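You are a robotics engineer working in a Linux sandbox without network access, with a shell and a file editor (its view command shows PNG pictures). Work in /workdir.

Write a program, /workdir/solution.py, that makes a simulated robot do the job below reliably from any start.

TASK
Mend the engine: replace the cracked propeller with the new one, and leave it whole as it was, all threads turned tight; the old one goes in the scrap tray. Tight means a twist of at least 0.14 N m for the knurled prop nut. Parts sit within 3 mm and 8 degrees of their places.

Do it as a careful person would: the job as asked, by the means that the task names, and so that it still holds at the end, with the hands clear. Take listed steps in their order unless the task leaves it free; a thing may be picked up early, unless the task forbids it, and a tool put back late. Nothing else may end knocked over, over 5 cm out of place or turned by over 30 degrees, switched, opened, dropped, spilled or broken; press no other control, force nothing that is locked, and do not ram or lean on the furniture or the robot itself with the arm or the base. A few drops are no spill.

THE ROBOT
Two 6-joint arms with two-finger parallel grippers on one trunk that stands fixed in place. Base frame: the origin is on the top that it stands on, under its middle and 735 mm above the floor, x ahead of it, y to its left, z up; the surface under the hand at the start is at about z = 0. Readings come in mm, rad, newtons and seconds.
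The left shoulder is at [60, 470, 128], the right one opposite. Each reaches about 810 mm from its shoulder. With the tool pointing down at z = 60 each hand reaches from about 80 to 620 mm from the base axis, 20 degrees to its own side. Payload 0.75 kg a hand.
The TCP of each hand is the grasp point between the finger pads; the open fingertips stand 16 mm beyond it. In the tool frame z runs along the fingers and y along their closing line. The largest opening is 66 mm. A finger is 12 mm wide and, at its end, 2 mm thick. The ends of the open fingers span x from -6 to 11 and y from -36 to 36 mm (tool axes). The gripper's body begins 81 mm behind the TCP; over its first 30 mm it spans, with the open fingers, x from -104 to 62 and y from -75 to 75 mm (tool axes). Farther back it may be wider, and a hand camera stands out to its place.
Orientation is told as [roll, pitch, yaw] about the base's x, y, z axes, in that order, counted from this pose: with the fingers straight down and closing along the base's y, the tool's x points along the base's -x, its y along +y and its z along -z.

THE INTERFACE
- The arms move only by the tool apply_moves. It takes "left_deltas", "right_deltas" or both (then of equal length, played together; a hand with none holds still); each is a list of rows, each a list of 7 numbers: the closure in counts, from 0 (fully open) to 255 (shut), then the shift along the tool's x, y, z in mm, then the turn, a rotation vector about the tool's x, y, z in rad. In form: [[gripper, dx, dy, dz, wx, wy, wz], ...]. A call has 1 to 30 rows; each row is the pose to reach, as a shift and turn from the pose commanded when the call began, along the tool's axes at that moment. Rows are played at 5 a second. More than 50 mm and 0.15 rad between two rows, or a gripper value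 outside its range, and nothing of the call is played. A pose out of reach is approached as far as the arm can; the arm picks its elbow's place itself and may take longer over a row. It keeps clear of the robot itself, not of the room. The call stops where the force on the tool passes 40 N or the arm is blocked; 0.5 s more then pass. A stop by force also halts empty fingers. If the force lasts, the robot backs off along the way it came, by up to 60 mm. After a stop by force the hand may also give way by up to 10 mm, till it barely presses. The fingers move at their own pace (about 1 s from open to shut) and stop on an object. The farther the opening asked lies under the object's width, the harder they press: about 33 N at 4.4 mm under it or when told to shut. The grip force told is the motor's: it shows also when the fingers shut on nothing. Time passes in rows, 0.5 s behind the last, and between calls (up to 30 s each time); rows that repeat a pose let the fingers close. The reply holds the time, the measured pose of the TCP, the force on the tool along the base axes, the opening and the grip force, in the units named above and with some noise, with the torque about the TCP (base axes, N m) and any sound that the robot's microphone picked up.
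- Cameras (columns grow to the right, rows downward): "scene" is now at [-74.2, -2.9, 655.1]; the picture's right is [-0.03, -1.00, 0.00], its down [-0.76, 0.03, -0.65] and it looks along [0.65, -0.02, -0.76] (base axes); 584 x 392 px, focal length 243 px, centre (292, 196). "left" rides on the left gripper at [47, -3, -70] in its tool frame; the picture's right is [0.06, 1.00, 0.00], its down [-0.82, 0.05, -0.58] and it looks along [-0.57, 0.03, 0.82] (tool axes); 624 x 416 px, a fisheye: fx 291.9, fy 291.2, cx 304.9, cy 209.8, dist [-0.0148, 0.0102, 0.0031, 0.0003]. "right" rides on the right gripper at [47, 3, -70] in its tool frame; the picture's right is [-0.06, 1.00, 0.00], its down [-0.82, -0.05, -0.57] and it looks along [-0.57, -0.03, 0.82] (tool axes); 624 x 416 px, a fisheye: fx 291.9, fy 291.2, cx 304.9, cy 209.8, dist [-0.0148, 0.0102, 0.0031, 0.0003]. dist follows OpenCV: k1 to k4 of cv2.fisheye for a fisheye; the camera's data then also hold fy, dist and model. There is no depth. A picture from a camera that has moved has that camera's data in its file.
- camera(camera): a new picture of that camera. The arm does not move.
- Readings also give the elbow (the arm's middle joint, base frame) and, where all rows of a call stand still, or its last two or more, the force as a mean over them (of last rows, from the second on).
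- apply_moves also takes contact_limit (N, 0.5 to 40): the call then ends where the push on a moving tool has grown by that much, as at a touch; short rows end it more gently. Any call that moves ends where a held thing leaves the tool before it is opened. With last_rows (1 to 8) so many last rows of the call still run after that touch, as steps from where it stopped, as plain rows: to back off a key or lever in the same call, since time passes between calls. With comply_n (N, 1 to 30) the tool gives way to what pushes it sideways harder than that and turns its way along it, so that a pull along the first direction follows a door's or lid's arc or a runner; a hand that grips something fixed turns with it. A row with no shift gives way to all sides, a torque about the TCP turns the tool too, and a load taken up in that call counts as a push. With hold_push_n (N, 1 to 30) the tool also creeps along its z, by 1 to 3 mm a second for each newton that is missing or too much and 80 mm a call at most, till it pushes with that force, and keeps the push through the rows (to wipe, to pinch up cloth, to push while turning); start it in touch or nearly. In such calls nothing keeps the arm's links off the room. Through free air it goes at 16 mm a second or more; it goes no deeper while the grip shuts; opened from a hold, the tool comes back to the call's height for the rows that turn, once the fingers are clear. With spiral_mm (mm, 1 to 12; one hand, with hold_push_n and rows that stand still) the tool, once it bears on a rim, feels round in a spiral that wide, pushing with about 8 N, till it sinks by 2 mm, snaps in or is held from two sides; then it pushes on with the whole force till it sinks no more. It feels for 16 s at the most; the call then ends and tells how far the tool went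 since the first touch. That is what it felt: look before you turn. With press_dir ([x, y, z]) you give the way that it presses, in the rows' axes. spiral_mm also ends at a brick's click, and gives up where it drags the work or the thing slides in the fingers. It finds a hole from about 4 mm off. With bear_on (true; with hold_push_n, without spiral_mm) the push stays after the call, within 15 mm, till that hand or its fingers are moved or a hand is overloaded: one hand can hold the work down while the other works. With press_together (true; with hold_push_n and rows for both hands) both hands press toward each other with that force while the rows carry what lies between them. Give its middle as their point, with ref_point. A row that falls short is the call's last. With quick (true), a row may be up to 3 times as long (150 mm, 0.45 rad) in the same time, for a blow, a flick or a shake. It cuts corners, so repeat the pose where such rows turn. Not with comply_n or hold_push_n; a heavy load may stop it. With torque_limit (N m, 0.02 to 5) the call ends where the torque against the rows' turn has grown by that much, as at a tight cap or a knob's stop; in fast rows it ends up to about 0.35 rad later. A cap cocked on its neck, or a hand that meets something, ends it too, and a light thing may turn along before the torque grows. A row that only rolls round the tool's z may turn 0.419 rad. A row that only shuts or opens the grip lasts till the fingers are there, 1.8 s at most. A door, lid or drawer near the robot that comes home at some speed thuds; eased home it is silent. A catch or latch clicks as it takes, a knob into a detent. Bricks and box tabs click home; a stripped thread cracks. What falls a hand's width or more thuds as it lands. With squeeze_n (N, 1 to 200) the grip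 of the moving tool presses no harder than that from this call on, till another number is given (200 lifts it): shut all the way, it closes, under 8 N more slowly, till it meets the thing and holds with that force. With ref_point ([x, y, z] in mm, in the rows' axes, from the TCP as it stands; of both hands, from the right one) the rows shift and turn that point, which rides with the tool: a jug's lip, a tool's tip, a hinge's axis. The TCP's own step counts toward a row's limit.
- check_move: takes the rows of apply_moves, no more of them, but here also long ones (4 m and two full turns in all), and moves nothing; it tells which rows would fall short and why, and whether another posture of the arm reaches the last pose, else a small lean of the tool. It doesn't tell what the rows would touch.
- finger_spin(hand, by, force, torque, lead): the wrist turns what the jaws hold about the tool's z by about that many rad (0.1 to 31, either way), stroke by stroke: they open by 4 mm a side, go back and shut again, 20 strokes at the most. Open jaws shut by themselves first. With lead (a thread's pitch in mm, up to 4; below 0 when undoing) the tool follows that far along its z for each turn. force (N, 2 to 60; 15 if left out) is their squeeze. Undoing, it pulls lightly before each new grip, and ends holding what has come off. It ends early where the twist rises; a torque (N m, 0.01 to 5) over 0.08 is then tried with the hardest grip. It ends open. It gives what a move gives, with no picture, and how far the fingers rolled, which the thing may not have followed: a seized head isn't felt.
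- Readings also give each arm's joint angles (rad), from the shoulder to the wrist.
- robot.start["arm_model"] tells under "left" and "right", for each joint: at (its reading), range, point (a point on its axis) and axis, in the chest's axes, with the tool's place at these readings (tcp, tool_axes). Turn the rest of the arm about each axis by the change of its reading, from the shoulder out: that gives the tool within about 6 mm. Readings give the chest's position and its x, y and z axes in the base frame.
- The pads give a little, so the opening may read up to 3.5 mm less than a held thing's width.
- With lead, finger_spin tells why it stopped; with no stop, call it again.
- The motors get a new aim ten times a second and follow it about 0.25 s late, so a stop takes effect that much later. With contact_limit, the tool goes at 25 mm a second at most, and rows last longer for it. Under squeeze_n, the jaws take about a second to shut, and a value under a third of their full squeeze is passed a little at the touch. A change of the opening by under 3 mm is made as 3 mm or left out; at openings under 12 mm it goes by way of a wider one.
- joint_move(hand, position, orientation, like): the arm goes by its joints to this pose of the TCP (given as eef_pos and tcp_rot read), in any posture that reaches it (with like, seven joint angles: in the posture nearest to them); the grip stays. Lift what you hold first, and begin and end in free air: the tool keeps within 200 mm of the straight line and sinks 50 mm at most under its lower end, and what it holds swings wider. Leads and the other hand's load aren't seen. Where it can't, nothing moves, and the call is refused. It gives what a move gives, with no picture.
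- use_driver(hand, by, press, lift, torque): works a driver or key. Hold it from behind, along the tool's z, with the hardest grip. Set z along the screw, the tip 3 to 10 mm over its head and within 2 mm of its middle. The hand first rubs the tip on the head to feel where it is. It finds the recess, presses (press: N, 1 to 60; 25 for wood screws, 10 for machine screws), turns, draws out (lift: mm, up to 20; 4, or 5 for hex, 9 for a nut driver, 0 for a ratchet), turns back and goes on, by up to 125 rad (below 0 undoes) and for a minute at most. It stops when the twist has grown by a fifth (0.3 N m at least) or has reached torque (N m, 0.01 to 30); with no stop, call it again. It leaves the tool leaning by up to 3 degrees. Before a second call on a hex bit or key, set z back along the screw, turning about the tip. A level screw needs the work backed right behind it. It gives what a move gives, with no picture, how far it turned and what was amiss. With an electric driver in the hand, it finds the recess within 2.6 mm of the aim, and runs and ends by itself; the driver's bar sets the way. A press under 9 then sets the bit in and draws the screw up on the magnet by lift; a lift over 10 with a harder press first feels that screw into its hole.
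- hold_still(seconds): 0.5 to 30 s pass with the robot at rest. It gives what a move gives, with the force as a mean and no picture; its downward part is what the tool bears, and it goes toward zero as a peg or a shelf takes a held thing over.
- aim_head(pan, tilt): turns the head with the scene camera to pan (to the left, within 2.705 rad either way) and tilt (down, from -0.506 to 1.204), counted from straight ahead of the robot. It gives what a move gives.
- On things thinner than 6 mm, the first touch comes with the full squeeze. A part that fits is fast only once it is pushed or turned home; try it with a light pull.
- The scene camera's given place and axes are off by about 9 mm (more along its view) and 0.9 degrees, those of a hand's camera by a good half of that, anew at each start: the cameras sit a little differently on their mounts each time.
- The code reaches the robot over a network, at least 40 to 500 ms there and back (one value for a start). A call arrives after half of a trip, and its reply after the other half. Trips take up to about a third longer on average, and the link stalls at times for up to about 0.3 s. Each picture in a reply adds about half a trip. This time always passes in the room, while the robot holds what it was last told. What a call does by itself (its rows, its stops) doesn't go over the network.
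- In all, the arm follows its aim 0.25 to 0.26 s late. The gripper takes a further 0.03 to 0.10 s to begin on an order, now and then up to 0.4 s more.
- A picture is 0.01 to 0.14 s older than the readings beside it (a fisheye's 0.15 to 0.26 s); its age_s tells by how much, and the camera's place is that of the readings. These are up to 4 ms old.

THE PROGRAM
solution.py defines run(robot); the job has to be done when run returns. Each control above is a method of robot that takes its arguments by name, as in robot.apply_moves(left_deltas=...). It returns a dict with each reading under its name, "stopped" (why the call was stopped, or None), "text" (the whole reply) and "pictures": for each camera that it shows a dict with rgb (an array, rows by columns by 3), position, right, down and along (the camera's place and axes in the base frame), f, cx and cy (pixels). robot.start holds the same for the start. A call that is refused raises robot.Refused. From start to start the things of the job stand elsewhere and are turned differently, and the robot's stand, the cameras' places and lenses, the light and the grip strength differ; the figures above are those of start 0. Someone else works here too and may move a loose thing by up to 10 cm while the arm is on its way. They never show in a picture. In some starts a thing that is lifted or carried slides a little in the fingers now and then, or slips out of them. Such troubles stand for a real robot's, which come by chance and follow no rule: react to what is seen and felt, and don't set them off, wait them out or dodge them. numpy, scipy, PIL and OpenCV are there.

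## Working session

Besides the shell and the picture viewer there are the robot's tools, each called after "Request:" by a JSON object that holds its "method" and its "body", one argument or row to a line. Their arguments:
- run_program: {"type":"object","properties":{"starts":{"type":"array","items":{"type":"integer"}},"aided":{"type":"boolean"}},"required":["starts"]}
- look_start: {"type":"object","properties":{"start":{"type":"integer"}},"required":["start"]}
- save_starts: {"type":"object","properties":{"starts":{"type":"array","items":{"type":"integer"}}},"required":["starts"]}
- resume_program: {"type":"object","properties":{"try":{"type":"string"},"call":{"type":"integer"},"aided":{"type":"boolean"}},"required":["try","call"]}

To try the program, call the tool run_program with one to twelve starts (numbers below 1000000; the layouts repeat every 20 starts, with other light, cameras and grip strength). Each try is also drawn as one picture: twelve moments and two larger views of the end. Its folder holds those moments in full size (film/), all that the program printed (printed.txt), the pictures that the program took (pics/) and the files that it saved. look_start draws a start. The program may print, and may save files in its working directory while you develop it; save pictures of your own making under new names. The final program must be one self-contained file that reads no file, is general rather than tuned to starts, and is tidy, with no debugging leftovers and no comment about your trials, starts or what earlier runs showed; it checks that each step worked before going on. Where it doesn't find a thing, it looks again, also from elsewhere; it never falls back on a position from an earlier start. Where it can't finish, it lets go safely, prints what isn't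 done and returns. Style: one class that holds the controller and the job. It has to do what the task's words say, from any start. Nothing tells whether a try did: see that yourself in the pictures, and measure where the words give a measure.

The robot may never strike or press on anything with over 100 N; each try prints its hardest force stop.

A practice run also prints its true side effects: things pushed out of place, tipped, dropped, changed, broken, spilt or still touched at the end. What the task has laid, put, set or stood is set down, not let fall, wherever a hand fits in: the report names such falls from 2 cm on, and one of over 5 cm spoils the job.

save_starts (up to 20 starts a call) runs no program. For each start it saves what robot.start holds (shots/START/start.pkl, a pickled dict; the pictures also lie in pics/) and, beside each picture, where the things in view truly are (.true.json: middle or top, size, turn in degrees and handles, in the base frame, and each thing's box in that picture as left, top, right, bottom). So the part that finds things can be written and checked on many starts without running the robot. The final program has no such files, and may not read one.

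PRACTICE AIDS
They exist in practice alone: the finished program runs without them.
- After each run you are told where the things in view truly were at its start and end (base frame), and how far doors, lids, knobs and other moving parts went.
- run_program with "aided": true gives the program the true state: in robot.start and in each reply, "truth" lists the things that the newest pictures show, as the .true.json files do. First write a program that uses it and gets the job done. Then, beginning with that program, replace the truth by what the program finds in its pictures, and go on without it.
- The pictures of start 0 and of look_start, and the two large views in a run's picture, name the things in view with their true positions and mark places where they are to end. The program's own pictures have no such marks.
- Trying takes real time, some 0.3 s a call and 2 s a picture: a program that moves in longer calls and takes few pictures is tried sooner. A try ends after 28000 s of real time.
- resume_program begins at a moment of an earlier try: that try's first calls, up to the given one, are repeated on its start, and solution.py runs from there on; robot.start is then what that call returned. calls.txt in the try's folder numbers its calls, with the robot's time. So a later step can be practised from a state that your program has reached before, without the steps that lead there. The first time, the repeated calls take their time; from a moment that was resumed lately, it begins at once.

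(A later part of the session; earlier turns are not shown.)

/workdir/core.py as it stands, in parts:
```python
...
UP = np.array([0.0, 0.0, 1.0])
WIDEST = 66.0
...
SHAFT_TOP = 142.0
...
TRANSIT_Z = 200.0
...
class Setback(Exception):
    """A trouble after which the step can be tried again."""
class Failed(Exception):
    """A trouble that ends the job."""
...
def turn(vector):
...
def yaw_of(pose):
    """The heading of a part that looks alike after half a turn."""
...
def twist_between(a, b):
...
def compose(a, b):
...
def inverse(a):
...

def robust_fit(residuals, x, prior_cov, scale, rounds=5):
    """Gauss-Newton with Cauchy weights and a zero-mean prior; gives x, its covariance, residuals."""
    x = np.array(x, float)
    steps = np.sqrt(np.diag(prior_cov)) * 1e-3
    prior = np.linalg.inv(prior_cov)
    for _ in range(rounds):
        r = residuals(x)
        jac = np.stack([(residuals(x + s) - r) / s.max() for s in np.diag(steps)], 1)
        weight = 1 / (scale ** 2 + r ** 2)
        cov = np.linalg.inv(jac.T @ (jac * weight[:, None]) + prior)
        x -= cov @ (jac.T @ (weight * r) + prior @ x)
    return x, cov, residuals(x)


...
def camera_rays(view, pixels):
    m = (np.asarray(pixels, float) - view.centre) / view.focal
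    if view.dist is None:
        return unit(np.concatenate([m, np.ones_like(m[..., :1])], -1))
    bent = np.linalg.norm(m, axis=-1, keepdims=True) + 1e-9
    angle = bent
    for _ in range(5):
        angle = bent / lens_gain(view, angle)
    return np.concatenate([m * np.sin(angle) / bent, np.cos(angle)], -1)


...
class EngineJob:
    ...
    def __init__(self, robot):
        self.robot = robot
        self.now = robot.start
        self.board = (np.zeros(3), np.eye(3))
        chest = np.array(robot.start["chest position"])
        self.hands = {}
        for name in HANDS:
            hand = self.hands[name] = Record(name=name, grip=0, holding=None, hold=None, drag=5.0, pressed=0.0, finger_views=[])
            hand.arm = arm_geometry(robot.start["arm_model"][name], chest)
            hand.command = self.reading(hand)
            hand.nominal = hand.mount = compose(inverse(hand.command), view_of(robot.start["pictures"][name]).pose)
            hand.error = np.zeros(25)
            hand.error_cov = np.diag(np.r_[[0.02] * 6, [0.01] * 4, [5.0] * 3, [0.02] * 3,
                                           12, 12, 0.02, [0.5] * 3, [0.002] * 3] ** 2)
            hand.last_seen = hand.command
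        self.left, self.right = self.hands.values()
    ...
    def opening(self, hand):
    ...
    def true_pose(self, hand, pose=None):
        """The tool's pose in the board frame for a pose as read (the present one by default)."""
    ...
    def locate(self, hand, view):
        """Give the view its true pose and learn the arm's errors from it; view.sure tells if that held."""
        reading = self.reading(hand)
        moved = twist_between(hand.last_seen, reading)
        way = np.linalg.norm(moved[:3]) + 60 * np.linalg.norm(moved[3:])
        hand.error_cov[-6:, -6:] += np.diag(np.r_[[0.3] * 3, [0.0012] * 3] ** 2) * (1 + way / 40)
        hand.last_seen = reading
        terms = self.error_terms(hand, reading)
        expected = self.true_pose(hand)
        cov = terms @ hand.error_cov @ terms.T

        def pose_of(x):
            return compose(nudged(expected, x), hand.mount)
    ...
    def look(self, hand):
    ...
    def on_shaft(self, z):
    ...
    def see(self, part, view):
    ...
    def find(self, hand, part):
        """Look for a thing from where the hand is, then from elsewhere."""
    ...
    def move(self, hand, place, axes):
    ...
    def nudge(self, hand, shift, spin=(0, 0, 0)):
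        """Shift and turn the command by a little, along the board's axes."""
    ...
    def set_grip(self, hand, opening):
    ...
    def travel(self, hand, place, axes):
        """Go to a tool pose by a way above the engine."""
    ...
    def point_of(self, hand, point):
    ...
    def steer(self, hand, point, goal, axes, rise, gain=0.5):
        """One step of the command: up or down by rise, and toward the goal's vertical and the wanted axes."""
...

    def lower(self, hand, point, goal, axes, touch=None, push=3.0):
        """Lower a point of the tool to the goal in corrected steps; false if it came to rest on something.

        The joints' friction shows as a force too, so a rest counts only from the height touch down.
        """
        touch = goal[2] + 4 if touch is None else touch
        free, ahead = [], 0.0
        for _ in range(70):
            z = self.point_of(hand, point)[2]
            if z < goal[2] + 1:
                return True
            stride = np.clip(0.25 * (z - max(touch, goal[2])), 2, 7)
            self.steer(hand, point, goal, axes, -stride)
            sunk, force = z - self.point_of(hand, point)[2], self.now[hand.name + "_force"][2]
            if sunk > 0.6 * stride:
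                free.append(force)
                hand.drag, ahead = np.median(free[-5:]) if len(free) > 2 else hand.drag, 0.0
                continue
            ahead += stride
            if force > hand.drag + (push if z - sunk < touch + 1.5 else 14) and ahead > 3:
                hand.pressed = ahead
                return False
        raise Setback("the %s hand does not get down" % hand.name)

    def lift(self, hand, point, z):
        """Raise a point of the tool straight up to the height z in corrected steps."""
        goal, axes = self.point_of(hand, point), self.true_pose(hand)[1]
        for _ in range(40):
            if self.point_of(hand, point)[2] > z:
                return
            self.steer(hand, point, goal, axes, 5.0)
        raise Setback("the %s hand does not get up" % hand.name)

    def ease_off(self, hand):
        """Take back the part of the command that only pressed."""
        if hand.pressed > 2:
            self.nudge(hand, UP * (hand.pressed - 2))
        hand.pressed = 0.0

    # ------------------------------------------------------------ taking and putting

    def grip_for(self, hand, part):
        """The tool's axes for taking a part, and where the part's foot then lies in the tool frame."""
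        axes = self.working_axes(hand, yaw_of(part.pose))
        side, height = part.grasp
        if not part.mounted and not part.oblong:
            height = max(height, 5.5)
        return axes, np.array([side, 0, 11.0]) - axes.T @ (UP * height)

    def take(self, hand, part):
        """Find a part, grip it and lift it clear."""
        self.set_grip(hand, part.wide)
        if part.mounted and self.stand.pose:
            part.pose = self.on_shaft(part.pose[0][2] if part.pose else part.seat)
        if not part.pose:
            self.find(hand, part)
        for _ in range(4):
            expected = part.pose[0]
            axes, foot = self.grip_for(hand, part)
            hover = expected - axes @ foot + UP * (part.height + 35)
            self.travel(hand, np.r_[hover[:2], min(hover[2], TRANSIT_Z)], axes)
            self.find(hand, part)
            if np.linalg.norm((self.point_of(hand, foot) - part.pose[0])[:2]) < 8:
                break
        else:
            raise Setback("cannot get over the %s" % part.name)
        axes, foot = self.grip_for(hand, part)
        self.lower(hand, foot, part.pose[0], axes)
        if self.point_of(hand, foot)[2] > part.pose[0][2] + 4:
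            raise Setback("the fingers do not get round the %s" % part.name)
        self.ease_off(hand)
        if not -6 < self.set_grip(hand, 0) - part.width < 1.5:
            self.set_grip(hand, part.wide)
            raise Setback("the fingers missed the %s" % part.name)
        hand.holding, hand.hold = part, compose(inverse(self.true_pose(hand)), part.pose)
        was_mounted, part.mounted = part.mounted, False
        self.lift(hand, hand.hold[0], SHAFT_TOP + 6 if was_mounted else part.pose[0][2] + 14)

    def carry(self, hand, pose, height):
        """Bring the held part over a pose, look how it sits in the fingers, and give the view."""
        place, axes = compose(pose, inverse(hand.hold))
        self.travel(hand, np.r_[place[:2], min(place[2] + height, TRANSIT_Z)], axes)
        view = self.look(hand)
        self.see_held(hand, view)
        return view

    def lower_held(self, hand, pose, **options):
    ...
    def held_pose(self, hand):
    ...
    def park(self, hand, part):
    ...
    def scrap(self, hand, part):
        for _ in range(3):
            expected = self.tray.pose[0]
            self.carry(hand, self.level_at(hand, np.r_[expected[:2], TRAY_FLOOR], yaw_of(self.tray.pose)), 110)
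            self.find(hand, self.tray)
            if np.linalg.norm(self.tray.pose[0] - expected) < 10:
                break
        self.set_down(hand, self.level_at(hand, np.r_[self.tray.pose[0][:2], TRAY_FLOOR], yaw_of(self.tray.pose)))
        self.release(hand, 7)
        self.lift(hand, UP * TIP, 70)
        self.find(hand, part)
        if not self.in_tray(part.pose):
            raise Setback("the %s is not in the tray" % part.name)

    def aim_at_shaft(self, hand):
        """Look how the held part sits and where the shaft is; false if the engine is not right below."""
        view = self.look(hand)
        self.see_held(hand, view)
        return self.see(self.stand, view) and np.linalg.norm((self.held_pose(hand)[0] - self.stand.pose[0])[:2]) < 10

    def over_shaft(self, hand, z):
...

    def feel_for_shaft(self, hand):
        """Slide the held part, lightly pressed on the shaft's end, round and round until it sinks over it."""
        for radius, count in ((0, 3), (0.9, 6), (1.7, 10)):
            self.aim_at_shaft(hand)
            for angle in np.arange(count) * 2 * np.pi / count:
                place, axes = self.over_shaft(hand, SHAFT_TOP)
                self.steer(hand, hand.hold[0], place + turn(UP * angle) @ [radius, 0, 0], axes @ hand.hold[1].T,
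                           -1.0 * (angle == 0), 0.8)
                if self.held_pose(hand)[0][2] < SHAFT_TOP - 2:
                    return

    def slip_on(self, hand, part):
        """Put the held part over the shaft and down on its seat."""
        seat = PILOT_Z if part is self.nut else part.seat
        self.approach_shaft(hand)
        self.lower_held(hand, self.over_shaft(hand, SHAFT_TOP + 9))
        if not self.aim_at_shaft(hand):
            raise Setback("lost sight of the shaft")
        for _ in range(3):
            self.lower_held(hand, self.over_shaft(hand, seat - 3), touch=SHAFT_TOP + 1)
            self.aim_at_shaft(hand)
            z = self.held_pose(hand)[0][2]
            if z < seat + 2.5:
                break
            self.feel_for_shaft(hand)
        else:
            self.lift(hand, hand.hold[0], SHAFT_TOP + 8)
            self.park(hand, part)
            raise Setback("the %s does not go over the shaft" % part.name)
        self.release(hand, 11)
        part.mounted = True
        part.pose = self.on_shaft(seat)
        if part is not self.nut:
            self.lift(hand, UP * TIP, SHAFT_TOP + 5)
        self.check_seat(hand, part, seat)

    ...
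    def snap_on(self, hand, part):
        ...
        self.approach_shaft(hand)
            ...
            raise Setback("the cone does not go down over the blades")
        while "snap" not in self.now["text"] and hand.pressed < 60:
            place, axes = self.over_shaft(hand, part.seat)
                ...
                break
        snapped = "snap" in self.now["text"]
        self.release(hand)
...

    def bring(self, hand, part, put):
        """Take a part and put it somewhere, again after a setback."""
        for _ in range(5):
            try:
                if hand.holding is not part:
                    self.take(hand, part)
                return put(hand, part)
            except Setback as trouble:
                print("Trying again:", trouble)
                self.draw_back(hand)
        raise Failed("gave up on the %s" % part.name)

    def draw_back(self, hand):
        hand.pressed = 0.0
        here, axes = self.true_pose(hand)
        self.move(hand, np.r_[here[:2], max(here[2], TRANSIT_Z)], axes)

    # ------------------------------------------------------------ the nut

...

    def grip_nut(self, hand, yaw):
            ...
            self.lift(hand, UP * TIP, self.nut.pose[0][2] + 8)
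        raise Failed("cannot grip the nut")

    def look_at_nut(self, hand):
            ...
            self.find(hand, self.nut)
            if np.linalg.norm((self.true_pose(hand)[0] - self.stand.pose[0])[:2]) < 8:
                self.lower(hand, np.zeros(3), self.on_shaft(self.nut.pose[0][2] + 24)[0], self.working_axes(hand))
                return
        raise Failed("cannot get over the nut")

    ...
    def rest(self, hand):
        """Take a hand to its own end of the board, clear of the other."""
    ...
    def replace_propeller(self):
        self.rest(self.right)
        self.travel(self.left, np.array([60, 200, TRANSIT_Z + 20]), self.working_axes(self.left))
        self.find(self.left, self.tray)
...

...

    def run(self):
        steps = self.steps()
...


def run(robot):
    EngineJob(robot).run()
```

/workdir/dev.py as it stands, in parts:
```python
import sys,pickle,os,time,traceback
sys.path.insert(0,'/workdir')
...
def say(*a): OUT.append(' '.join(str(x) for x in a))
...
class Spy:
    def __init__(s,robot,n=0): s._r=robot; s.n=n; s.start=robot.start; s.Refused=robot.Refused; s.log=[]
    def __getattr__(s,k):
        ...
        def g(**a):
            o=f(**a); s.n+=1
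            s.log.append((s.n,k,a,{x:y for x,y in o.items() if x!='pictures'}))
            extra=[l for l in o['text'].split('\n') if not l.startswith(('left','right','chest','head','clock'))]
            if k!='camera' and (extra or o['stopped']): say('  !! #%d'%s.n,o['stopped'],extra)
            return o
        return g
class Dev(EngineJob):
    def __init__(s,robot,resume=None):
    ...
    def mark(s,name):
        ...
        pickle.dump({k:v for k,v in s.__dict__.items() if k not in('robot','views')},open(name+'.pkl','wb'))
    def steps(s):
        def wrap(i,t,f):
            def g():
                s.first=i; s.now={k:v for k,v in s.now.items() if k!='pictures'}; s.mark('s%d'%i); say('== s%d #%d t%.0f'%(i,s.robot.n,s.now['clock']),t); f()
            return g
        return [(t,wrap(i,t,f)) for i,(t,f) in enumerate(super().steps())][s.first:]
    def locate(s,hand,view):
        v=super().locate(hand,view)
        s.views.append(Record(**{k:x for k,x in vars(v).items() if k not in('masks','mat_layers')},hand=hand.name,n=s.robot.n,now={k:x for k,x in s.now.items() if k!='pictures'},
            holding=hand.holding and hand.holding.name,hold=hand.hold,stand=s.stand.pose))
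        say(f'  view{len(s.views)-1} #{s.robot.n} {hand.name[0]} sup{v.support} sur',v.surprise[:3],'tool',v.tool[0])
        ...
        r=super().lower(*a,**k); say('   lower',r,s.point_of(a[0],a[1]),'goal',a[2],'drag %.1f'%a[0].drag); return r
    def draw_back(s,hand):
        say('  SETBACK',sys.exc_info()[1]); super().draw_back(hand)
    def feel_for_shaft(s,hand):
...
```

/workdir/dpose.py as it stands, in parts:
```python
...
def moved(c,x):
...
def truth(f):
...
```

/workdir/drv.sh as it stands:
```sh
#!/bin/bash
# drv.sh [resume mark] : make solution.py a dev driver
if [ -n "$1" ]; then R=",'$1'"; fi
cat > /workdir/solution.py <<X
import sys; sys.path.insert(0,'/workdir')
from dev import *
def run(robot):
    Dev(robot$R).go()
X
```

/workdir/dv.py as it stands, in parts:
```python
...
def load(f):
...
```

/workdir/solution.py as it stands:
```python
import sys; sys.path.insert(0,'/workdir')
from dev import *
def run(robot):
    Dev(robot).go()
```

View /tmp/m.png

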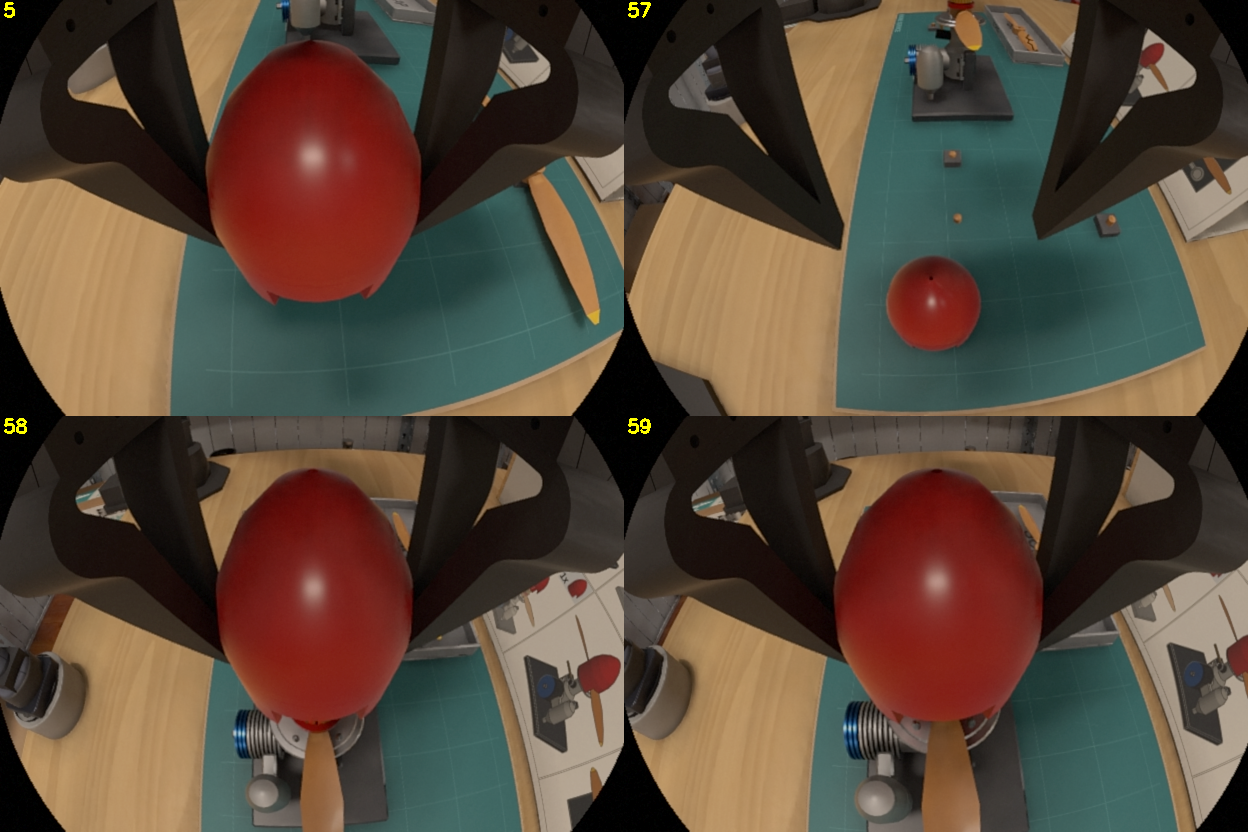

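```bash
cd /workdir; cp core.py core_v2.py; python - <<'E'
import re
s=open('core.py').read()
def rep(a,b,cnt=1):
    global s
    assert s.count(a)>=1,a
    s=s.replace(a,b)
def between(a,b,new):
    global s
    i=s.index(a); j=s.index(b,i)
    s=s[:i]+new+s[j:]

rep('''Record(name=name, grip=0, holding=None, hold=None, drag=5.0, pressed=0.0, finger_views=[])''',
    '''Record(name=name, grip=0, holding=None, hold=None, drag=5.0, finger_views=[])''')

between('    def lower(self, hand, point','    def lift(self','''    def push(self, hand):
        """The upward force on the tool beyond what the joints' friction shows on the way down."""
        return self.now[hand.name + "_force"][2] - hand.drag

    def lower(self, hand, point, goal, axes, touch=None):
        """Lower a point of the tool to the goal in corrected steps; false if it came to rest on something.

        The joints' friction shows as a force too, so a light rest counts only from the height touch down.
        """
        touch = goal[2] + 4 if touch is None else touch
        free, ahead = [], 0.0
        for _ in range(100):
            place = self.point_of(hand, point)
            if place[2] < goal[2] + 1:
                return True
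            room = place[2] - touch
            astray = room > 0 and np.linalg.norm((goal - place)[:2]) > min(4, 0.9 + 0.15 * room)
            stride = 0.5 if astray else np.clip(0.25 * room, 2, 7)
            self.steer(hand, point, goal, axes, -stride)
            sunk = place[2] - self.point_of(hand, point)[2]
            if sunk > max(0.6 * stride, 1) and self.push(hand) < 14:
                free.append(abs(self.now[hand.name + "_force"][2]))
                hand.drag, ahead = max(np.median(free[-5:]), 2.5) if len(free) > 2 else hand.drag, 0.0
                continue
            ahead += stride
            if self.push(hand) > (14 if room - sunk > 1.5 else 3 if ahead > 3 else 7):
                return False
        raise Setback("the %s hand does not get down" % hand.name)

''')
between('    def ease_off(self','    # ------------------------------------------------------------ taking','''    def ease_off(self, hand):
        """Take back the part of the command that only presses."""
        for _ in range(25):
            if self.push(hand) < 1.5:
                return
            self.nudge(hand, UP * np.clip(0.4 * self.push(hand), 2, 5))

''')
between('    def take(self','    def carry(self','''    def hover_over(self, hand, part):
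        """Bring the open hand over a part, following it if it has been moved."""
        for _ in range(5):
            expected = part.pose
            axes, foot = self.grip_for(hand, part)
            hover = expected[0] - axes @ foot + UP * (part.height + 35)
            self.travel(hand, np.r_[hover[:2], min(hover[2], TRANSIT_Z)], axes)
            self.find(hand, part)
            if not moved(expected, part.pose) and np.linalg.norm((self.point_of(hand, foot) - expected[0])[:2]) < 25:
                return
        raise Setback("cannot get over the %s" % part.name)

    def take(self, hand, part):
        """Find a part, grip it and lift it clear."""
        self.set_grip(hand, part.wide)
        if part.mounted and self.stand.pose:
            part.pose = self.on_shaft(part.pose[0][2] if part.pose else part.seat)
        if not part.pose:
            self.find(hand, part)
        self.hover_over(hand, part)
        expected = part.pose
        axes, foot = self.grip_for(hand, part)
        self.lower(hand, foot, expected[0], axes)
        if self.point_of(hand, foot)[2] > expected[0][2] + 4:
            raise Setback("the fingers do not get round the %s" % part.name)
        self.ease_off(hand)
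        if not part.mounted and self.see(part, self.look(hand)) and moved(expected, part.pose):
            raise Setback("the %s has been moved" % part.name)
        if not -6 < self.set_grip(hand, 0) - part.width < 1.5:
            raise Setback("the fingers missed the %s" % part.name)
        hand.holding, hand.hold = part, compose(inverse(self.true_pose(hand)), part.pose)
        was_mounted, part.mounted = part.mounted, False
        self.lift(hand, hand.hold[0], SHAFT_TOP + 6 if was_mounted else part.pose[0][2] + 14)

''')
rep('''def robust_fit(residuals''','''def moved(a, b):
    """Whether two poses of a part differ by more than a hand can make up for on its way down."""
    return np.linalg.norm((a[0] - b[0])[:2]) > 4 or abs(np.sin(yaw_of(a) - yaw_of(b))) > 0.15


def robust_fit(residuals''')
rep('''        moved = twist_between(hand.last_seen, reading)
        way = np.linalg.norm(moved[:3]) + 60 * np.linalg.norm(moved[3:])''','''        change = twist_between(hand.last_seen, reading)
        way = np.linalg.norm(change[:3]) + 60 * np.linalg.norm(change[3:])''')
rep('''(self.held_pose(hand)[0] - self.stand.pose[0])[:2]) < 10''','''(self.held_pose(hand)[0] - self.stand.pose[0])[:2]) < 15''')
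between('    def feel_for_shaft','    def slip_on','''    def feel_for_shaft(self, hand):
        """Slide the held part, lightly pressed on the shaft's end, round and round until it sinks over it."""
        for radius, count in ((0, 4), (0.9, 6), (1.7, 10)):
            for angle in np.arange(count) * 2 * np.pi / count:
                place, axes = self.over_shaft(hand, SHAFT_TOP)
                self.steer(hand, hand.hold[0], place + turn(UP * angle) @ [radius, 0, 0], axes @ hand.hold[1].T,
                           np.clip(0.3 * (self.push(hand) - 3), -1, 1.5), 0.7)
                if self.held_pose(hand)[0][2] < SHAFT_TOP - 2:
                    return
            self.aim_at_shaft(hand)

''')
rep('''        for _ in range(3):
            self.lower_held(hand, self.over_shaft(hand, seat - 3), touch=SHAFT_TOP + 1)''','''        for _ in range(5):
            self.lower_held(hand, self.over_shaft(hand, seat - 3), touch=SHAFT_TOP + 1)''')
rep('''                break
            self.feel_for_shaft(hand)''','''                break
            if z > SHAFT_TOP - 2:
                self.feel_for_shaft(hand)''')
between('        while "snap" not in','        snapped =','''        for _ in range(25):
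            if "snap" in self.now["text"] or self.push(hand) > 31:
                break
            place, axes = self.over_shaft(hand, part.seat)
            self.steer(hand, hand.hold[0], place, axes @ hand.hold[1].T, -3.0, 0.3)
''')
between('    def bring(self','    # ------------------------------------------------------------ the nut','''    def bring(self, hand, part, put):
        """Take a part, unless it is in the hand already, and put it somewhere."""
        if hand.holding is not part:
            self.take(hand, part)
        put(hand, part)

    def draw_back(self, hand):
        """Let go of what is not carried, and go straight up."""
        self.ease_off(hand)
        if hand.grip == 255 and not hand.holding:
            self.set_grip(hand, min(WIDEST, self.opening(hand) + 12))
        if self.true_pose(hand)[0][2] < TRANSIT_Z - 20:
            self.lift(hand, np.zeros(3), min(self.true_pose(hand)[0][2] + 30, TRANSIT_Z - 20))
            here, axes = self.true_pose(hand)
            self.move(hand, np.r_[here[:2], TRANSIT_Z], axes)

''')
rep('''            if np.linalg.norm((self.true_pose(hand)[0] - self.stand.pose[0])[:2]) < 8:''','''            if np.linalg.norm((self.true_pose(hand)[0] - self.stand.pose[0])[:2]) < 15:''')
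rep('''        raise Failed("cannot grip the nut")''','''        raise Setback("cannot grip the nut")''')
rep('''        raise Failed("cannot get over the nut")''','''        raise Setback("cannot get over the nut")''')
rep('''        self.rest(self.right)
        self.travel(self.left, np.array([60, 200''','''        self.rest(self.right)
        self.travel(self.left, np.array([60, 200''')
between('    def run(self):','def run(robot)','''    def attempt(self, step):
        """Do a step, and again after each setback."""
        for count in range(8):
            try:
                if count:
                    for hand in self.hands.values():
                        self.draw_back(hand)
                return step()
            except Setback as trouble:
                print("Trying again:", trouble)
        raise Failed("too many setbacks")

    def let_go(self):
        """Set down what is still held, and take the hands up."""
        for hand in self.hands.values():
            try:
                self.draw_back(hand)
                if hand.holding:
                    self.park(hand, hand.holding)
                    self.draw_back(hand)
            except (Failed, Setback, self.robot.Refused) as trouble:
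                print("The %s hand is not clear: %s." % (hand.name, trouble))

    def run(self):
        steps = self.steps()
        try:
            while steps:
                self.attempt(steps[0][1])
                steps.pop(0)
            print("The engine is mended.")
        except (Failed, self.robot.Refused) as trouble:
            print("Stopped: %s. Not done: %s." % (trouble, "; ".join(title for title, _ in steps)))
            self.let_go()


''')
open('core.py','w').write(s)
E
grep -n "pressed" core.py; python -c "
import json,glob
f=sorted(glob.glob('/workdir/shots/1/pics/*.true.json'))[0]; print(f); print(json.dumps(json.load(open(f)))[:1500])"; cat runs/022_start1/printed.txt; ls runs/022_start1
```

```text
1017:        """Slide the held part, lightly pressed on the shaft's end, round and round until it sinks over it."""
/workdir/shots/1/pics/000_left.true.json
{"time_s": 0.0, "things": [{"name": "engine stand", "centre": [328.0, -20.0, 77.0], "size": [150.0, 114.0, 130.0], "yaw": -90.0, "tilt": 0, "foot_top_z": [12.0, 142.0], "box": [181, 55, 322, 153]}, {"name": "new propeller", "centre": [440.0, -240.0, 26.0], "size": [228.0, 25.0, 12.0], "yaw": -90.0, "tilt": 0, "foot_top_z": [20.0, 32.0]}, {"name": "spinner cone", "centre": [330.0, -20.0, 140.0], "size": [56.0, 56.0, 67.0], "yaw": -90.0, "tilt": 0, "foot_top_z": [106.0, 173.0], "box": [196, 104, 263, 180]}, {"name": "cracked propeller", "centre": [330.0, -20.0, 115.0], "size": [228.0, 25.0, 12.0], "yaw": -90.0, "tilt": 0, "foot_top_z": [109.0, 121.0], "box": [130, 123, 361, 156]}, {"name": "scrap tray", "top": [460.0, 185.0, 16.0], "size": [264.0, 79.0], "yaw": -90.0}, {"name": "teal project board", "centre": [370.0, -20.0, 14.0], "size": [700.0, 300.0, 27.0], "yaw": -90.0, "tilt": 0, "foot_top_z":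 [0.0, 27.0], "box": [24, 45, 553, 221]}, {"name": "scrap tray", "centre": [460.0, 185.0, 23.0], "size": [270.0, 85.0, 22.0], "yaw": -90.0, "tilt": 0, "foot_top_z": [12.0, 34.0], "box": [309, 168, 462, 236]}, {"name": "engine leaflet", "centre": [641.0, -49.0, 133.0], "size": [420.0, 193.0, 265.0], "yaw": -89.0, "tilt": 0, "foot_top_z": [0.0, 265.0], "box": [101, 224, 385, 422]}]}
The engine is mended.
calls.txt
dev.txt
film
film.png
log.pkl
pics
printed.txt
s0.pkl
s1.pkl
s10.pkl
s11.pkl
s2.pkl
s3.pkl
s4.pkl
s5.pkl
s6.pkl
s7.pkl
s8.pkl
s9.pkl
solution.py
views.pkl
```

```bash
cd /workdir; python - <<'E'
s=open('dev.py').read()
s=s.replace("""            if k!='camera' and""","""            if 'truth' in o: s.truth(o['truth'])
            if k!='camera' and""")
s=s.replace("""class Dev(EngineJob):""","""    def truth(s,T):
        T=T['things'] if isinstance(T,dict) else T
        for t in T:
            if t['name']=='teal project board': s.B=np.array(t['centre'][:2]+[0])
        for t in T:
            if 'centre' in t and s.B is not None and not re.search('board|leaflet',t['name']):
                v=np.r_[t['centre'][:2]-s.B[:2],t['foot_top_z'][0],t['yaw']+90,t['tilt']]
                if t['name'] not in s.last or np.abs(v-s.last[t['name']]).max()>1.5:
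                    s.last[t['name']]=v; say('  TRUE #%d'%s.n,t['name'],v)
class Dev(EngineJob):""")
s=s.replace("s.log=[]","s.log=[]; s.B=None; s.last={}").replace("import sys,","import re,sys,")
s=s.replace("""    def draw_back(s,hand):
        say('  SETBACK',sys.exc_info()[1]); super().draw_back(hand)""","""    def attempt(s,step):
        def g():
            try: step()
            except Setback as e: say('  SETBACK',e); raise
        super().attempt(g)""")
s=s.replace("s.first=i; s.now","""
                if s.first!=i or i==0 or not s.robot.log: s.first=i; s.now""")
open('dev.py','w').write(s)
E
grep -n "def g" -A4 dev.py | sed -n 8,30p
```

```text
43-                
44-                if s.first!=i or i==0 or not s.robot.log: s.first=i; s.now={k:v for k,v in s.now.items() if k!='pictures'}; s.mark('s%d'%i); say('== s%d #%d t%.0f'%(i,s.robot.n,s.now['clock']),t); f()
45-            return g
46-        return [(t,wrap(i,t,f)) for i,(t,f) in enumerate(super().steps())][s.first:]
--
66:        def g():
67-            try: step()
68-            except Setback as e: say('  SETBACK',e); raise
69-        super().attempt(g)
70-    def feel_for_shaft(s,hand):
--
74:    def go(s):
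75-        t=time.time()
76-        try: s.run()
77-        except Exception: say(traceback.format_exc()); print(traceback.format_exc()[-600:])
78-        finally:
```

```bash
cd /workdir; python - <<'E'
s=open('dev.py').read()
i=s.index("    def steps(s):"); j=s.index("    def locate(")
s=s[:i]+'''    def steps(s):
        begun=set()
        def wrap(i,t,f):
            def g():
                if i not in begun:
                    begun.add(i); s.first=i; s.now={k:v for k,v in s.now.items() if k not in('pictures','truth')}; s.mark('s%d'%i); say('== s%d #%d t%.0f'%(i,s.robot.n,s.now['clock']),t)
                f()
            return g
        return [(t,wrap(i,t,f)) for i,(t,f) in enumerate(super().steps())][s.first:]
'''+s[j:]
s=s.replace("if 'truth' in o: s.truth(o['truth'])","""try:
                if o.get('truth'): s.truth(o['truth'])
            except Exception as e: say('truth?',repr(e),str(o['truth'])[:200])""")
s=s.replace("if x!='pictures'}))","if x not in('pictures','truth')}))")
open('dev.py','w').write(s)
E
./drv.sh; python -c "import solution"
```

```text
(no output)
```

Request:
{"method": "run_program", "body": {
  "starts": [5,6,7,8,9,10,11,12,13,14,15,16],
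  "aided": true
}}

```text
start 5: the program ran to its end; ended at 1167 s after 763 calls; force stops 0; side effects: none; picture: runs/023_start5/film.png
truly, at the start (base frame, mm): engine stand middle [328.0, -20.0, 77.0], turned -90.0 degrees; new propeller middle [440.0, -240.0, 26.0], turned -90.0 degrees; spinner cone middle [330.0, -20.0, 140.0], turned -90.0 degrees; cracked propeller middle [330.0, -20.0, 115.0], turned -90.0 degrees; scrap tray top [460.0, 185.0, 16.0], turned -90.0 degrees; teal project board middle [370.0, -20.0, 14.0], turned -90.0 degrees; scrap tray middle [460.0, 185.0, 23.0], turned -90.0 degrees; engine leaflet middle [639.0, -38.0, 133.0], turned -91.0 degrees
truly, at the end (base frame, mm): engine stand middle [326.0, -24.0, 77.0], turned -91.0 degrees; new propeller middle [328.0, -24.0, 115.0], turned -90.0 degrees; spinner cone middle [328.0, -24.0, 140.0], turned -96.0 degrees; cracked propeller middle [460.0, 183.0, 22.0], turned -90.0 degrees; scrap tray top [459.0, 186.0, 16.0], turned -90.0 degrees; scrap tray middle [459.0, 186.0, 23.0], turned -90.0 degrees; teal project board middle [370.0, -20.0, 14.0], turned -90.0 degrees; engine leaflet middle [639.0, -38.0, 133.0], turned -91.0 degrees
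The engine is mended.

start 6: the program ran to its end; ended at 1143 s after 806 calls; force stops 0; side effects: none; picture: runs/023_start6/film.png
truly, at the start (base frame, mm): engine stand middle [328.0, -20.0, 77.0], turned -90.0 degrees; new propeller middle [440.0, -240.0, 26.0], turned -90.0 degrees; spinner cone middle [330.0, -20.0, 140.0], turned -90.0 degrees; cracked propeller middle [330.0, -20.0, 115.0], turned -90.0 degrees; scrap tray top [460.0, 185.0, 16.0], turned -90.0 degrees; scrap tray middle [460.0, 185.0, 23.0], turned -90.0 degrees; teal project board middle [370.0, -20.0, 14.0], turned -90.0 degrees; engine leaflet middle [643.0, -20.0, 133.0], turned -90.0 degrees
truly, at the end (base frame, mm): engine stand middle [322.0, -34.0, 77.0], turned -93.0 degrees; new propeller middle [324.0, -35.0, 115.0], turned -93.0 degrees; spinner cone middle [324.0, -34.0, 140.0], turned -93.0 degrees; cracked propeller middle [461.0, 182.0, 22.0], turned -90.0 degrees; scrap tray top [461.0, 185.0, 16.0], turned -90.0 degrees; scrap tray middle [461.0, 185.0, 23.0], turned -90.0 degrees; teal project board middle [370.0, -20.0, 14.0], turned -90.0 degrees; engine leaflet middle [643.0, -20.0, 133.0], turned -90.0 degrees
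The engine is mended.

start 7: the program ran to its end; ended at 1066 s after 768 calls; force stops 0; side effects: none; picture: runs/023_start7/film.png
truly, at the start (base frame, mm): engine stand middle [328.0, -19.0, 77.0], turned -91.0 degrees; new propeller middle [437.0, -241.0, 26.0], turned -91.0 degrees; spinner cone middle [330.0, -19.0, 140.0], turned -91.0 degrees; cracked propeller middle [330.0, -19.0, 115.0], turned -91.0 degrees; scrap tray top [464.0, 184.0, 16.0], turned -91.0 degrees; teal project board middle [370.0, -20.0, 14.0], turned -91.0 degrees; scrap tray middle [464.0, 184.0, 23.0], turned -91.0 degrees; engine leaflet middle [643.0, -20.0, 133.0], turned -90.0 degrees
truly, at the end (base frame, mm): engine stand middle [323.0, -28.0, 77.0], turned -93.0 degrees; new propeller middle [325.0, -28.0, 115.0], turned -93.0 degrees; spinner cone middle [325.0, -28.0, 140.0], turned -97.0 degrees; cracked propeller middle [463.0, 179.0, 22.0], turned -90.0 degrees; scrap tray top [458.0, 185.0, 16.0], turned -91.0 degrees; scrap tray middle [458.0, 185.0, 23.0], turned -91.0 degrees; teal project board middle [370.0, -20.0, 14.0], turned -91.0 degrees; engine leaflet middle [643.0, -20.0, 133.0], turned -90.0 degrees
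The engine is mended.

start 8: the program ran to its end; ended at 1046 s after 760 calls; force stops 0; side effects: none; picture: runs/023_start8/film.png
truly, at the start (base frame, mm): engine stand middle [329.0, -30.0, 77.0], turned -89.0 degrees; new propeller middle [445.0, -248.0, 26.0], turned -89.0 degrees; spinner cone middle [331.0, -30.0, 140.0], turned -89.0 degrees; cracked propeller middle [331.0, -30.0, 115.0], turned -89.0 degrees; scrap tray top [456.0, 177.0, 16.0], turned -89.0 degrees; teal project board middle [371.0, -29.0, 14.0], turned -89.0 degrees; scrap tray middle [456.0, 177.0, 23.0], turned -89.0 degrees; engine leaflet middle [643.0, -10.0, 133.0], turned -91.0 degrees
truly, at the end (base frame, mm): engine stand middle [324.0, -39.0, 77.0], turned -90.0 degrees; new propeller middle [326.0, -39.0, 115.0], turned -89.0 degrees; spinner cone middle [326.0, -39.0, 140.0], turned -89.0 degrees; cracked propeller middle [458.0, 183.0, 22.0], turned -89.0 degrees; scrap tray top [457.0, 179.0, 16.0], turned -89.0 degrees; scrap tray middle [457.0, 179.0, 23.0], turned -89.0 degrees; teal project board middle [371.0, -29.0, 14.0], turned -89.0 degrees; engine leaflet middle [643.0, -10.0, 133.0], turned -91.0 degrees
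The engine is mended.

start 9: the program ran to its end; ended at 1023 s after 695 calls; force stops 0; side effects: none; picture: runs/023_start9/film.png
truly, at the start (base frame, mm): engine stand middle [329.0, -20.0, 77.0], turned -89.0 degrees; new propeller middle [445.0, -238.0, 26.0], turned -89.0 degrees; spinner cone middle [331.0, -20.0, 140.0], turned -89.0 degrees; cracked propeller middle [331.0, -20.0, 115.0], turned -89.0 degrees; scrap tray top [457.0, 187.0, 16.0], turned -89.0 degrees; teal project board middle [371.0, -20.0, 14.0], turned -89.0 degrees; scrap tray middle [457.0, 187.0, 23.0], turned -89.0 degrees; engine leaflet middle [643.0, -20.0, 133.0], turned -90.0 degrees
truly, at the end (base frame, mm): engine stand middle [328.0, -25.0, 77.0], turned -90.0 degrees; new propeller middle [330.0, -25.0, 115.0], turned -90.0 degrees; spinner cone middle [330.0, -25.0, 140.0], turned -91.0 degrees; cracked propeller middle [457.0, 191.0, 22.0], turned -89.0 degrees; scrap tray top [456.0, 188.0, 16.0], turned -89.0 degrees; scrap tray middle [456.0, 188.0, 23.0], turned -89.0 degrees; teal project board middle [371.0, -20.0, 14.0], turned -89.0 degrees; engine leaflet middle [643.0, -20.0, 133.0], turned -90.0 degrees
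The engine is mended.

start 10: the program ran to its end; ended at 992 s after 741 calls; force stops 0; side effects: none; picture: runs/023_start10/film.png
truly, at the start (base frame, mm): engine stand middle [328.0, -20.0, 77.0], turned -90.0 degrees; new propeller middle [440.0, -240.0, 26.0], turned -90.0 degrees; spinner cone middle [330.0, -20.0, 140.0], turned -90.0 degrees; cracked propeller middle [330.0, -20.0, 115.0], turned -90.0 degrees; scrap tray top [460.0, 185.0, 16.0], turned -90.0 degrees; teal project board middle [370.0, -20.0, 14.0], turned -90.0 degrees; scrap tray middle [460.0, 185.0, 23.0], turned -90.0 degrees; engine leaflet middle [638.0, -37.0, 133.0], turned -91.0 degrees
truly, at the end (base frame, mm): engine stand middle [325.0, -27.0, 77.0], turned -93.0 degrees; new propeller middle [327.0, -26.0, 115.0], turned -93.0 degrees; spinner cone middle [327.0, -27.0, 140.0], turned -89.0 degrees; cracked propeller middle [459.0, 182.0, 22.0], turned -90.0 degrees; scrap tray top [458.0, 186.0, 16.0], turned -90.0 degrees; scrap tray middle [458.0, 186.0, 23.0], turned -90.0 degrees; teal project board middle [370.0, -20.0, 14.0], turned -90.0 degrees; engine leaflet middle [638.0, -37.0, 133.0], turned -91.0 degrees
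The engine is mended.

start 11: the program ran to its end; ended at 1247 s after 761 calls; force stops 0; side effects: none; picture: runs/023_start11/film.png
truly, at the start (base frame, mm): engine stand middle [328.0, -70.0, 77.0], turned -90.0 degrees; new propeller middle [440.0, -290.0, 26.0], turned -90.0 degrees; spinner cone middle [330.0, -70.0, 140.0], turned -90.0 degrees; cracked propeller middle [330.0, -70.0, 115.0], turned -90.0 degrees; scrap tray top [460.0, 135.0, 16.0], turned -90.0 degrees; teal project board middle [370.0, -70.0, 14.0], turned -90.0 degrees; scrap tray middle [460.0, 135.0, 23.0], turned -90.0 degrees; engine leaflet middle [638.0, -63.0, 133.0], turned -91.0 degrees
truly, at the end (base frame, mm): engine stand middle [324.0, -76.0, 77.0], turned -91.0 degrees; new propeller middle [326.0, -75.0, 115.0], turned -91.0 degrees; spinner cone middle [326.0, -76.0, 140.0], turned -90.0 degrees; cracked propeller middle [461.0, 131.0, 22.0], turned -90.0 degrees; scrap tray top [461.0, 135.0, 16.0], turned -91.0 degrees; scrap tray middle [461.0, 135.0, 23.0], turned -91.0 degrees; teal project board middle [370.0, -70.0, 14.0], turned -90.0 degrees; engine leaflet middle [638.0, -63.0, 133.0], turned -91.0 degrees
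The engine is mended.

start 12: the program ran to its end; ended at 1053 s after 754 calls; force stops 0; side effects: none; picture: runs/023_start12/film.png
truly, at the start (base frame, mm): engine stand middle [282.0, -81.0, 77.0], turned -89.0 degrees; new propeller middle [397.0, -300.0, 26.0], turned -89.0 degrees; spinner cone middle [284.0, -81.0, 140.0], turned -89.0 degrees; cracked propeller middle [284.0, -81.0, 115.0], turned -89.0 degrees; scrap tray top [412.0, 125.0, 16.0], turned -89.0 degrees; carbon arm middle [491.0, 635.0, 218.0], turned 4.0 degrees; drone prop middle [360.0, 664.0, 219.0], turned 1.0 degrees; teal project board middle [324.0, -81.0, 14.0], turned -89.0 degrees; engine leaflet middle [593.0, -70.0, 133.0], turned -90.0 degrees; scrap tray middle [412.0, 125.0, 23.0], turned -89.0 degrees
truly, at the end (base frame, mm): engine stand middle [281.0, -84.0, 77.0], turned -89.0 degrees; new propeller middle [283.0, -84.0, 115.0], turned -89.0 degrees; spinner cone middle [283.0, -84.0, 140.0], turned -89.0 degrees; cracked propeller middle [413.0, 129.0, 22.0], turned -89.0 degrees; scrap tray top [412.0, 126.0, 16.0], turned -89.0 degrees; scrap tray middle [412.0, 126.0, 23.0], turned -89.0 degrees; teal project board middle [324.0, -81.0, 14.0], turned -89.0 degrees; engine leaflet middle [593.0, -70.0, 133.0], turned -90.0 degrees
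The engine is mended.

start 13: the program ran to its end; ended at 980 s after 760 calls; force stops 0; side effects: none; picture: runs/023_start13/film.png
truly, at the start (base frame, mm): engine stand middle [328.0, -20.0, 77.0], turned -90.0 degrees; new propeller middle [440.0, -240.0, 26.0], turned -90.0 degrees; spinner cone middle [330.0, -20.0, 140.0], turned -90.0 degrees; cracked propeller middle [330.0, -20.0, 115.0], turned -90.0 degrees; scrap tray top [460.0, 185.0, 16.0], turned -90.0 degrees; scrap tray middle [460.0, 185.0, 23.0], turned -90.0 degrees; teal project board middle [370.0, -20.0, 14.0], turned -90.0 degrees; engine leaflet middle [641.0, -10.0, 133.0], turned -89.0 degrees
truly, at the end (base frame, mm): engine stand middle [325.0, -27.0, 77.0], turned -91.0 degrees; new propeller middle [327.0, -28.0, 115.0], turned -90.0 degrees; spinner cone middle [327.0, -27.0, 140.0], turned -91.0 degrees; cracked propeller middle [456.0, 189.0, 22.0], turned -89.0 degrees; scrap tray top [453.0, 186.0, 16.0], turned -90.0 degrees; scrap tray middle [453.0, 186.0, 23.0], turned -90.0 degrees; teal project board middle [370.0, -20.0, 14.0], turned -90.0 degrees; engine leaflet middle [641.0, -10.0, 133.0], turned -89.0 degrees
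The engine is mended.

start 14: the program ran to its end; ended at 1035 s after 758 calls; force stops 0; side effects: none; picture: runs/023_start14/film.png
truly, at the start (base frame, mm): engine stand middle [328.0, -20.0, 77.0], turned -90.0 degrees; new propeller middle [440.0, -240.0, 26.0], turned -90.0 degrees; spinner cone middle [330.0, -20.0, 140.0], turned -90.0 degrees; cracked propeller middle [330.0, -20.0, 115.0], turned -90.0 degrees; scrap tray top [460.0, 185.0, 16.0], turned -90.0 degrees; teal project board middle [370.0, -20.0, 14.0], turned -90.0 degrees; scrap tray middle [460.0, 185.0, 23.0], turned -90.0 degrees; engine leaflet middle [635.0, -2.0, 133.0], turned -90.0 degrees
truly, at the end (base frame, mm): engine stand middle [325.0, -25.0, 77.0], turned -90.0 degrees; new propeller middle [327.0, -25.0, 115.0], turned -90.0 degrees; spinner cone middle [327.0, -25.0, 140.0], turned -86.0 degrees; cracked propeller middle [457.0, 189.0, 22.0], turned -89.0 degrees; scrap tray top [454.0, 186.0, 16.0], turned -90.0 degrees; scrap tray middle [454.0, 186.0, 23.0], turned -90.0 degrees; teal project board middle [370.0, -20.0, 14.0], turned -90.0 degrees; engine leaflet middle [635.0, -2.0, 133.0], turned -90.0 degrees
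Trying again: the prop nut has been moved
The engine is mended.

start 15: the program ran to its end; ended at 982 s after 747 calls; force stops 0; side effects: none; picture: runs/023_start15/film.png
truly, at the start (base frame, mm): engine stand middle [328.0, -70.0, 77.0], turned -90.0 degrees; new propeller middle [440.0, -290.0, 26.0], turned -90.0 degrees; spinner cone middle [330.0, -70.0, 140.0], turned -90.0 degrees; cracked propeller middle [330.0, -70.0, 115.0], turned -90.0 degrees; scrap tray top [460.0, 135.0, 16.0], turned -90.0 degrees; teal project board middle [370.0, -70.0, 14.0], turned -90.0 degrees; scrap tray middle [460.0, 135.0, 23.0], turned -90.0 degrees; engine leaflet middle [640.0, -34.0, 133.0], turned -92.0 degrees
truly, at the end (base frame, mm): engine stand middle [326.0, -72.0, 77.0], turned -90.0 degrees; new propeller middle [329.0, -73.0, 115.0], turned -89.0 degrees; spinner cone middle [328.0, -72.0, 140.0], turned -90.0 degrees; cracked propeller middle [456.0, 133.0, 22.0], turned -90.0 degrees; scrap tray top [454.0, 137.0, 16.0], turned -90.0 degrees; scrap tray middle [454.0, 137.0, 23.0], turned -90.0 degrees; teal project board middle [370.0, -70.0, 14.0], turned -90.0 degrees; engine leaflet middle [640.0, -34.0, 133.0], turned -92.0 degrees
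The engine is mended.

start 16: the program ran to its end; ended at 1664 s after 1094 calls; force stops 1, the hardest at 52 N; side effects: none; picture: runs/023_start16/film.png
truly, at the start (base frame, mm): engine stand middle [328.0, -20.0, 77.0], turned -90.0 degrees; new propeller middle [440.0, -240.0, 26.0], turned -90.0 degrees; spinner cone middle [330.0, -20.0, 140.0], turned -90.0 degrees; cracked propeller middle [330.0, -20.0, 115.0], turned -90.0 degrees; scrap tray top [460.0, 185.0, 16.0], turned -90.0 degrees; teal project board middle [370.0, -20.0, 14.0], turned -90.0 degrees; scrap tray middle [460.0, 185.0, 23.0], turned -90.0 degrees; engine leaflet middle [640.0, -28.0, 133.0], turned -92.0 degrees
truly, at the end (base frame, mm): engine stand middle [323.0, -30.0, 77.0], turned -91.0 degrees; new propeller middle [325.0, -30.0, 115.0], turned -104.0 degrees; knurled prop nut middle [325.0, -30.0, 133.0], turned -154.0 degrees; spinner cone middle [373.0, 54.0, 52.0], turned -174.0 degrees; cracked propeller middle [457.0, 183.0, 22.0], turned -89.0 degrees; scrap tray top [454.0, 186.0, 16.0], turned -90.0 degrees; teal project board middle [370.0, -20.0, 14.0], turned -90.0 degrees; scrap tray middle [454.0, 186.0, 23.0], turned -90.0 degrees; engine leaflet middle [640.0, -28.0, 133.0], turned -92.0 degrees
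Trying again: the right hand does not get up
Trying again: the right arm was stopped: stopped in row 13 (right hand): the force on the tool passed its limit at 52 N (the readings are from after the stop); the commanded pose is now the measured one
Trying again: cannot get over the spinner cone
Trying again: cannot get over the spinner cone
Trying again: cannot get over the spinner cone
Trying again: cannot get over the spinner cone
Trying again: cannot get over the spinner cone
Trying again: cannot get over the spinner cone
Stopped: too many setbacks. Not done: put the spinner cone on; take the hands away.
```

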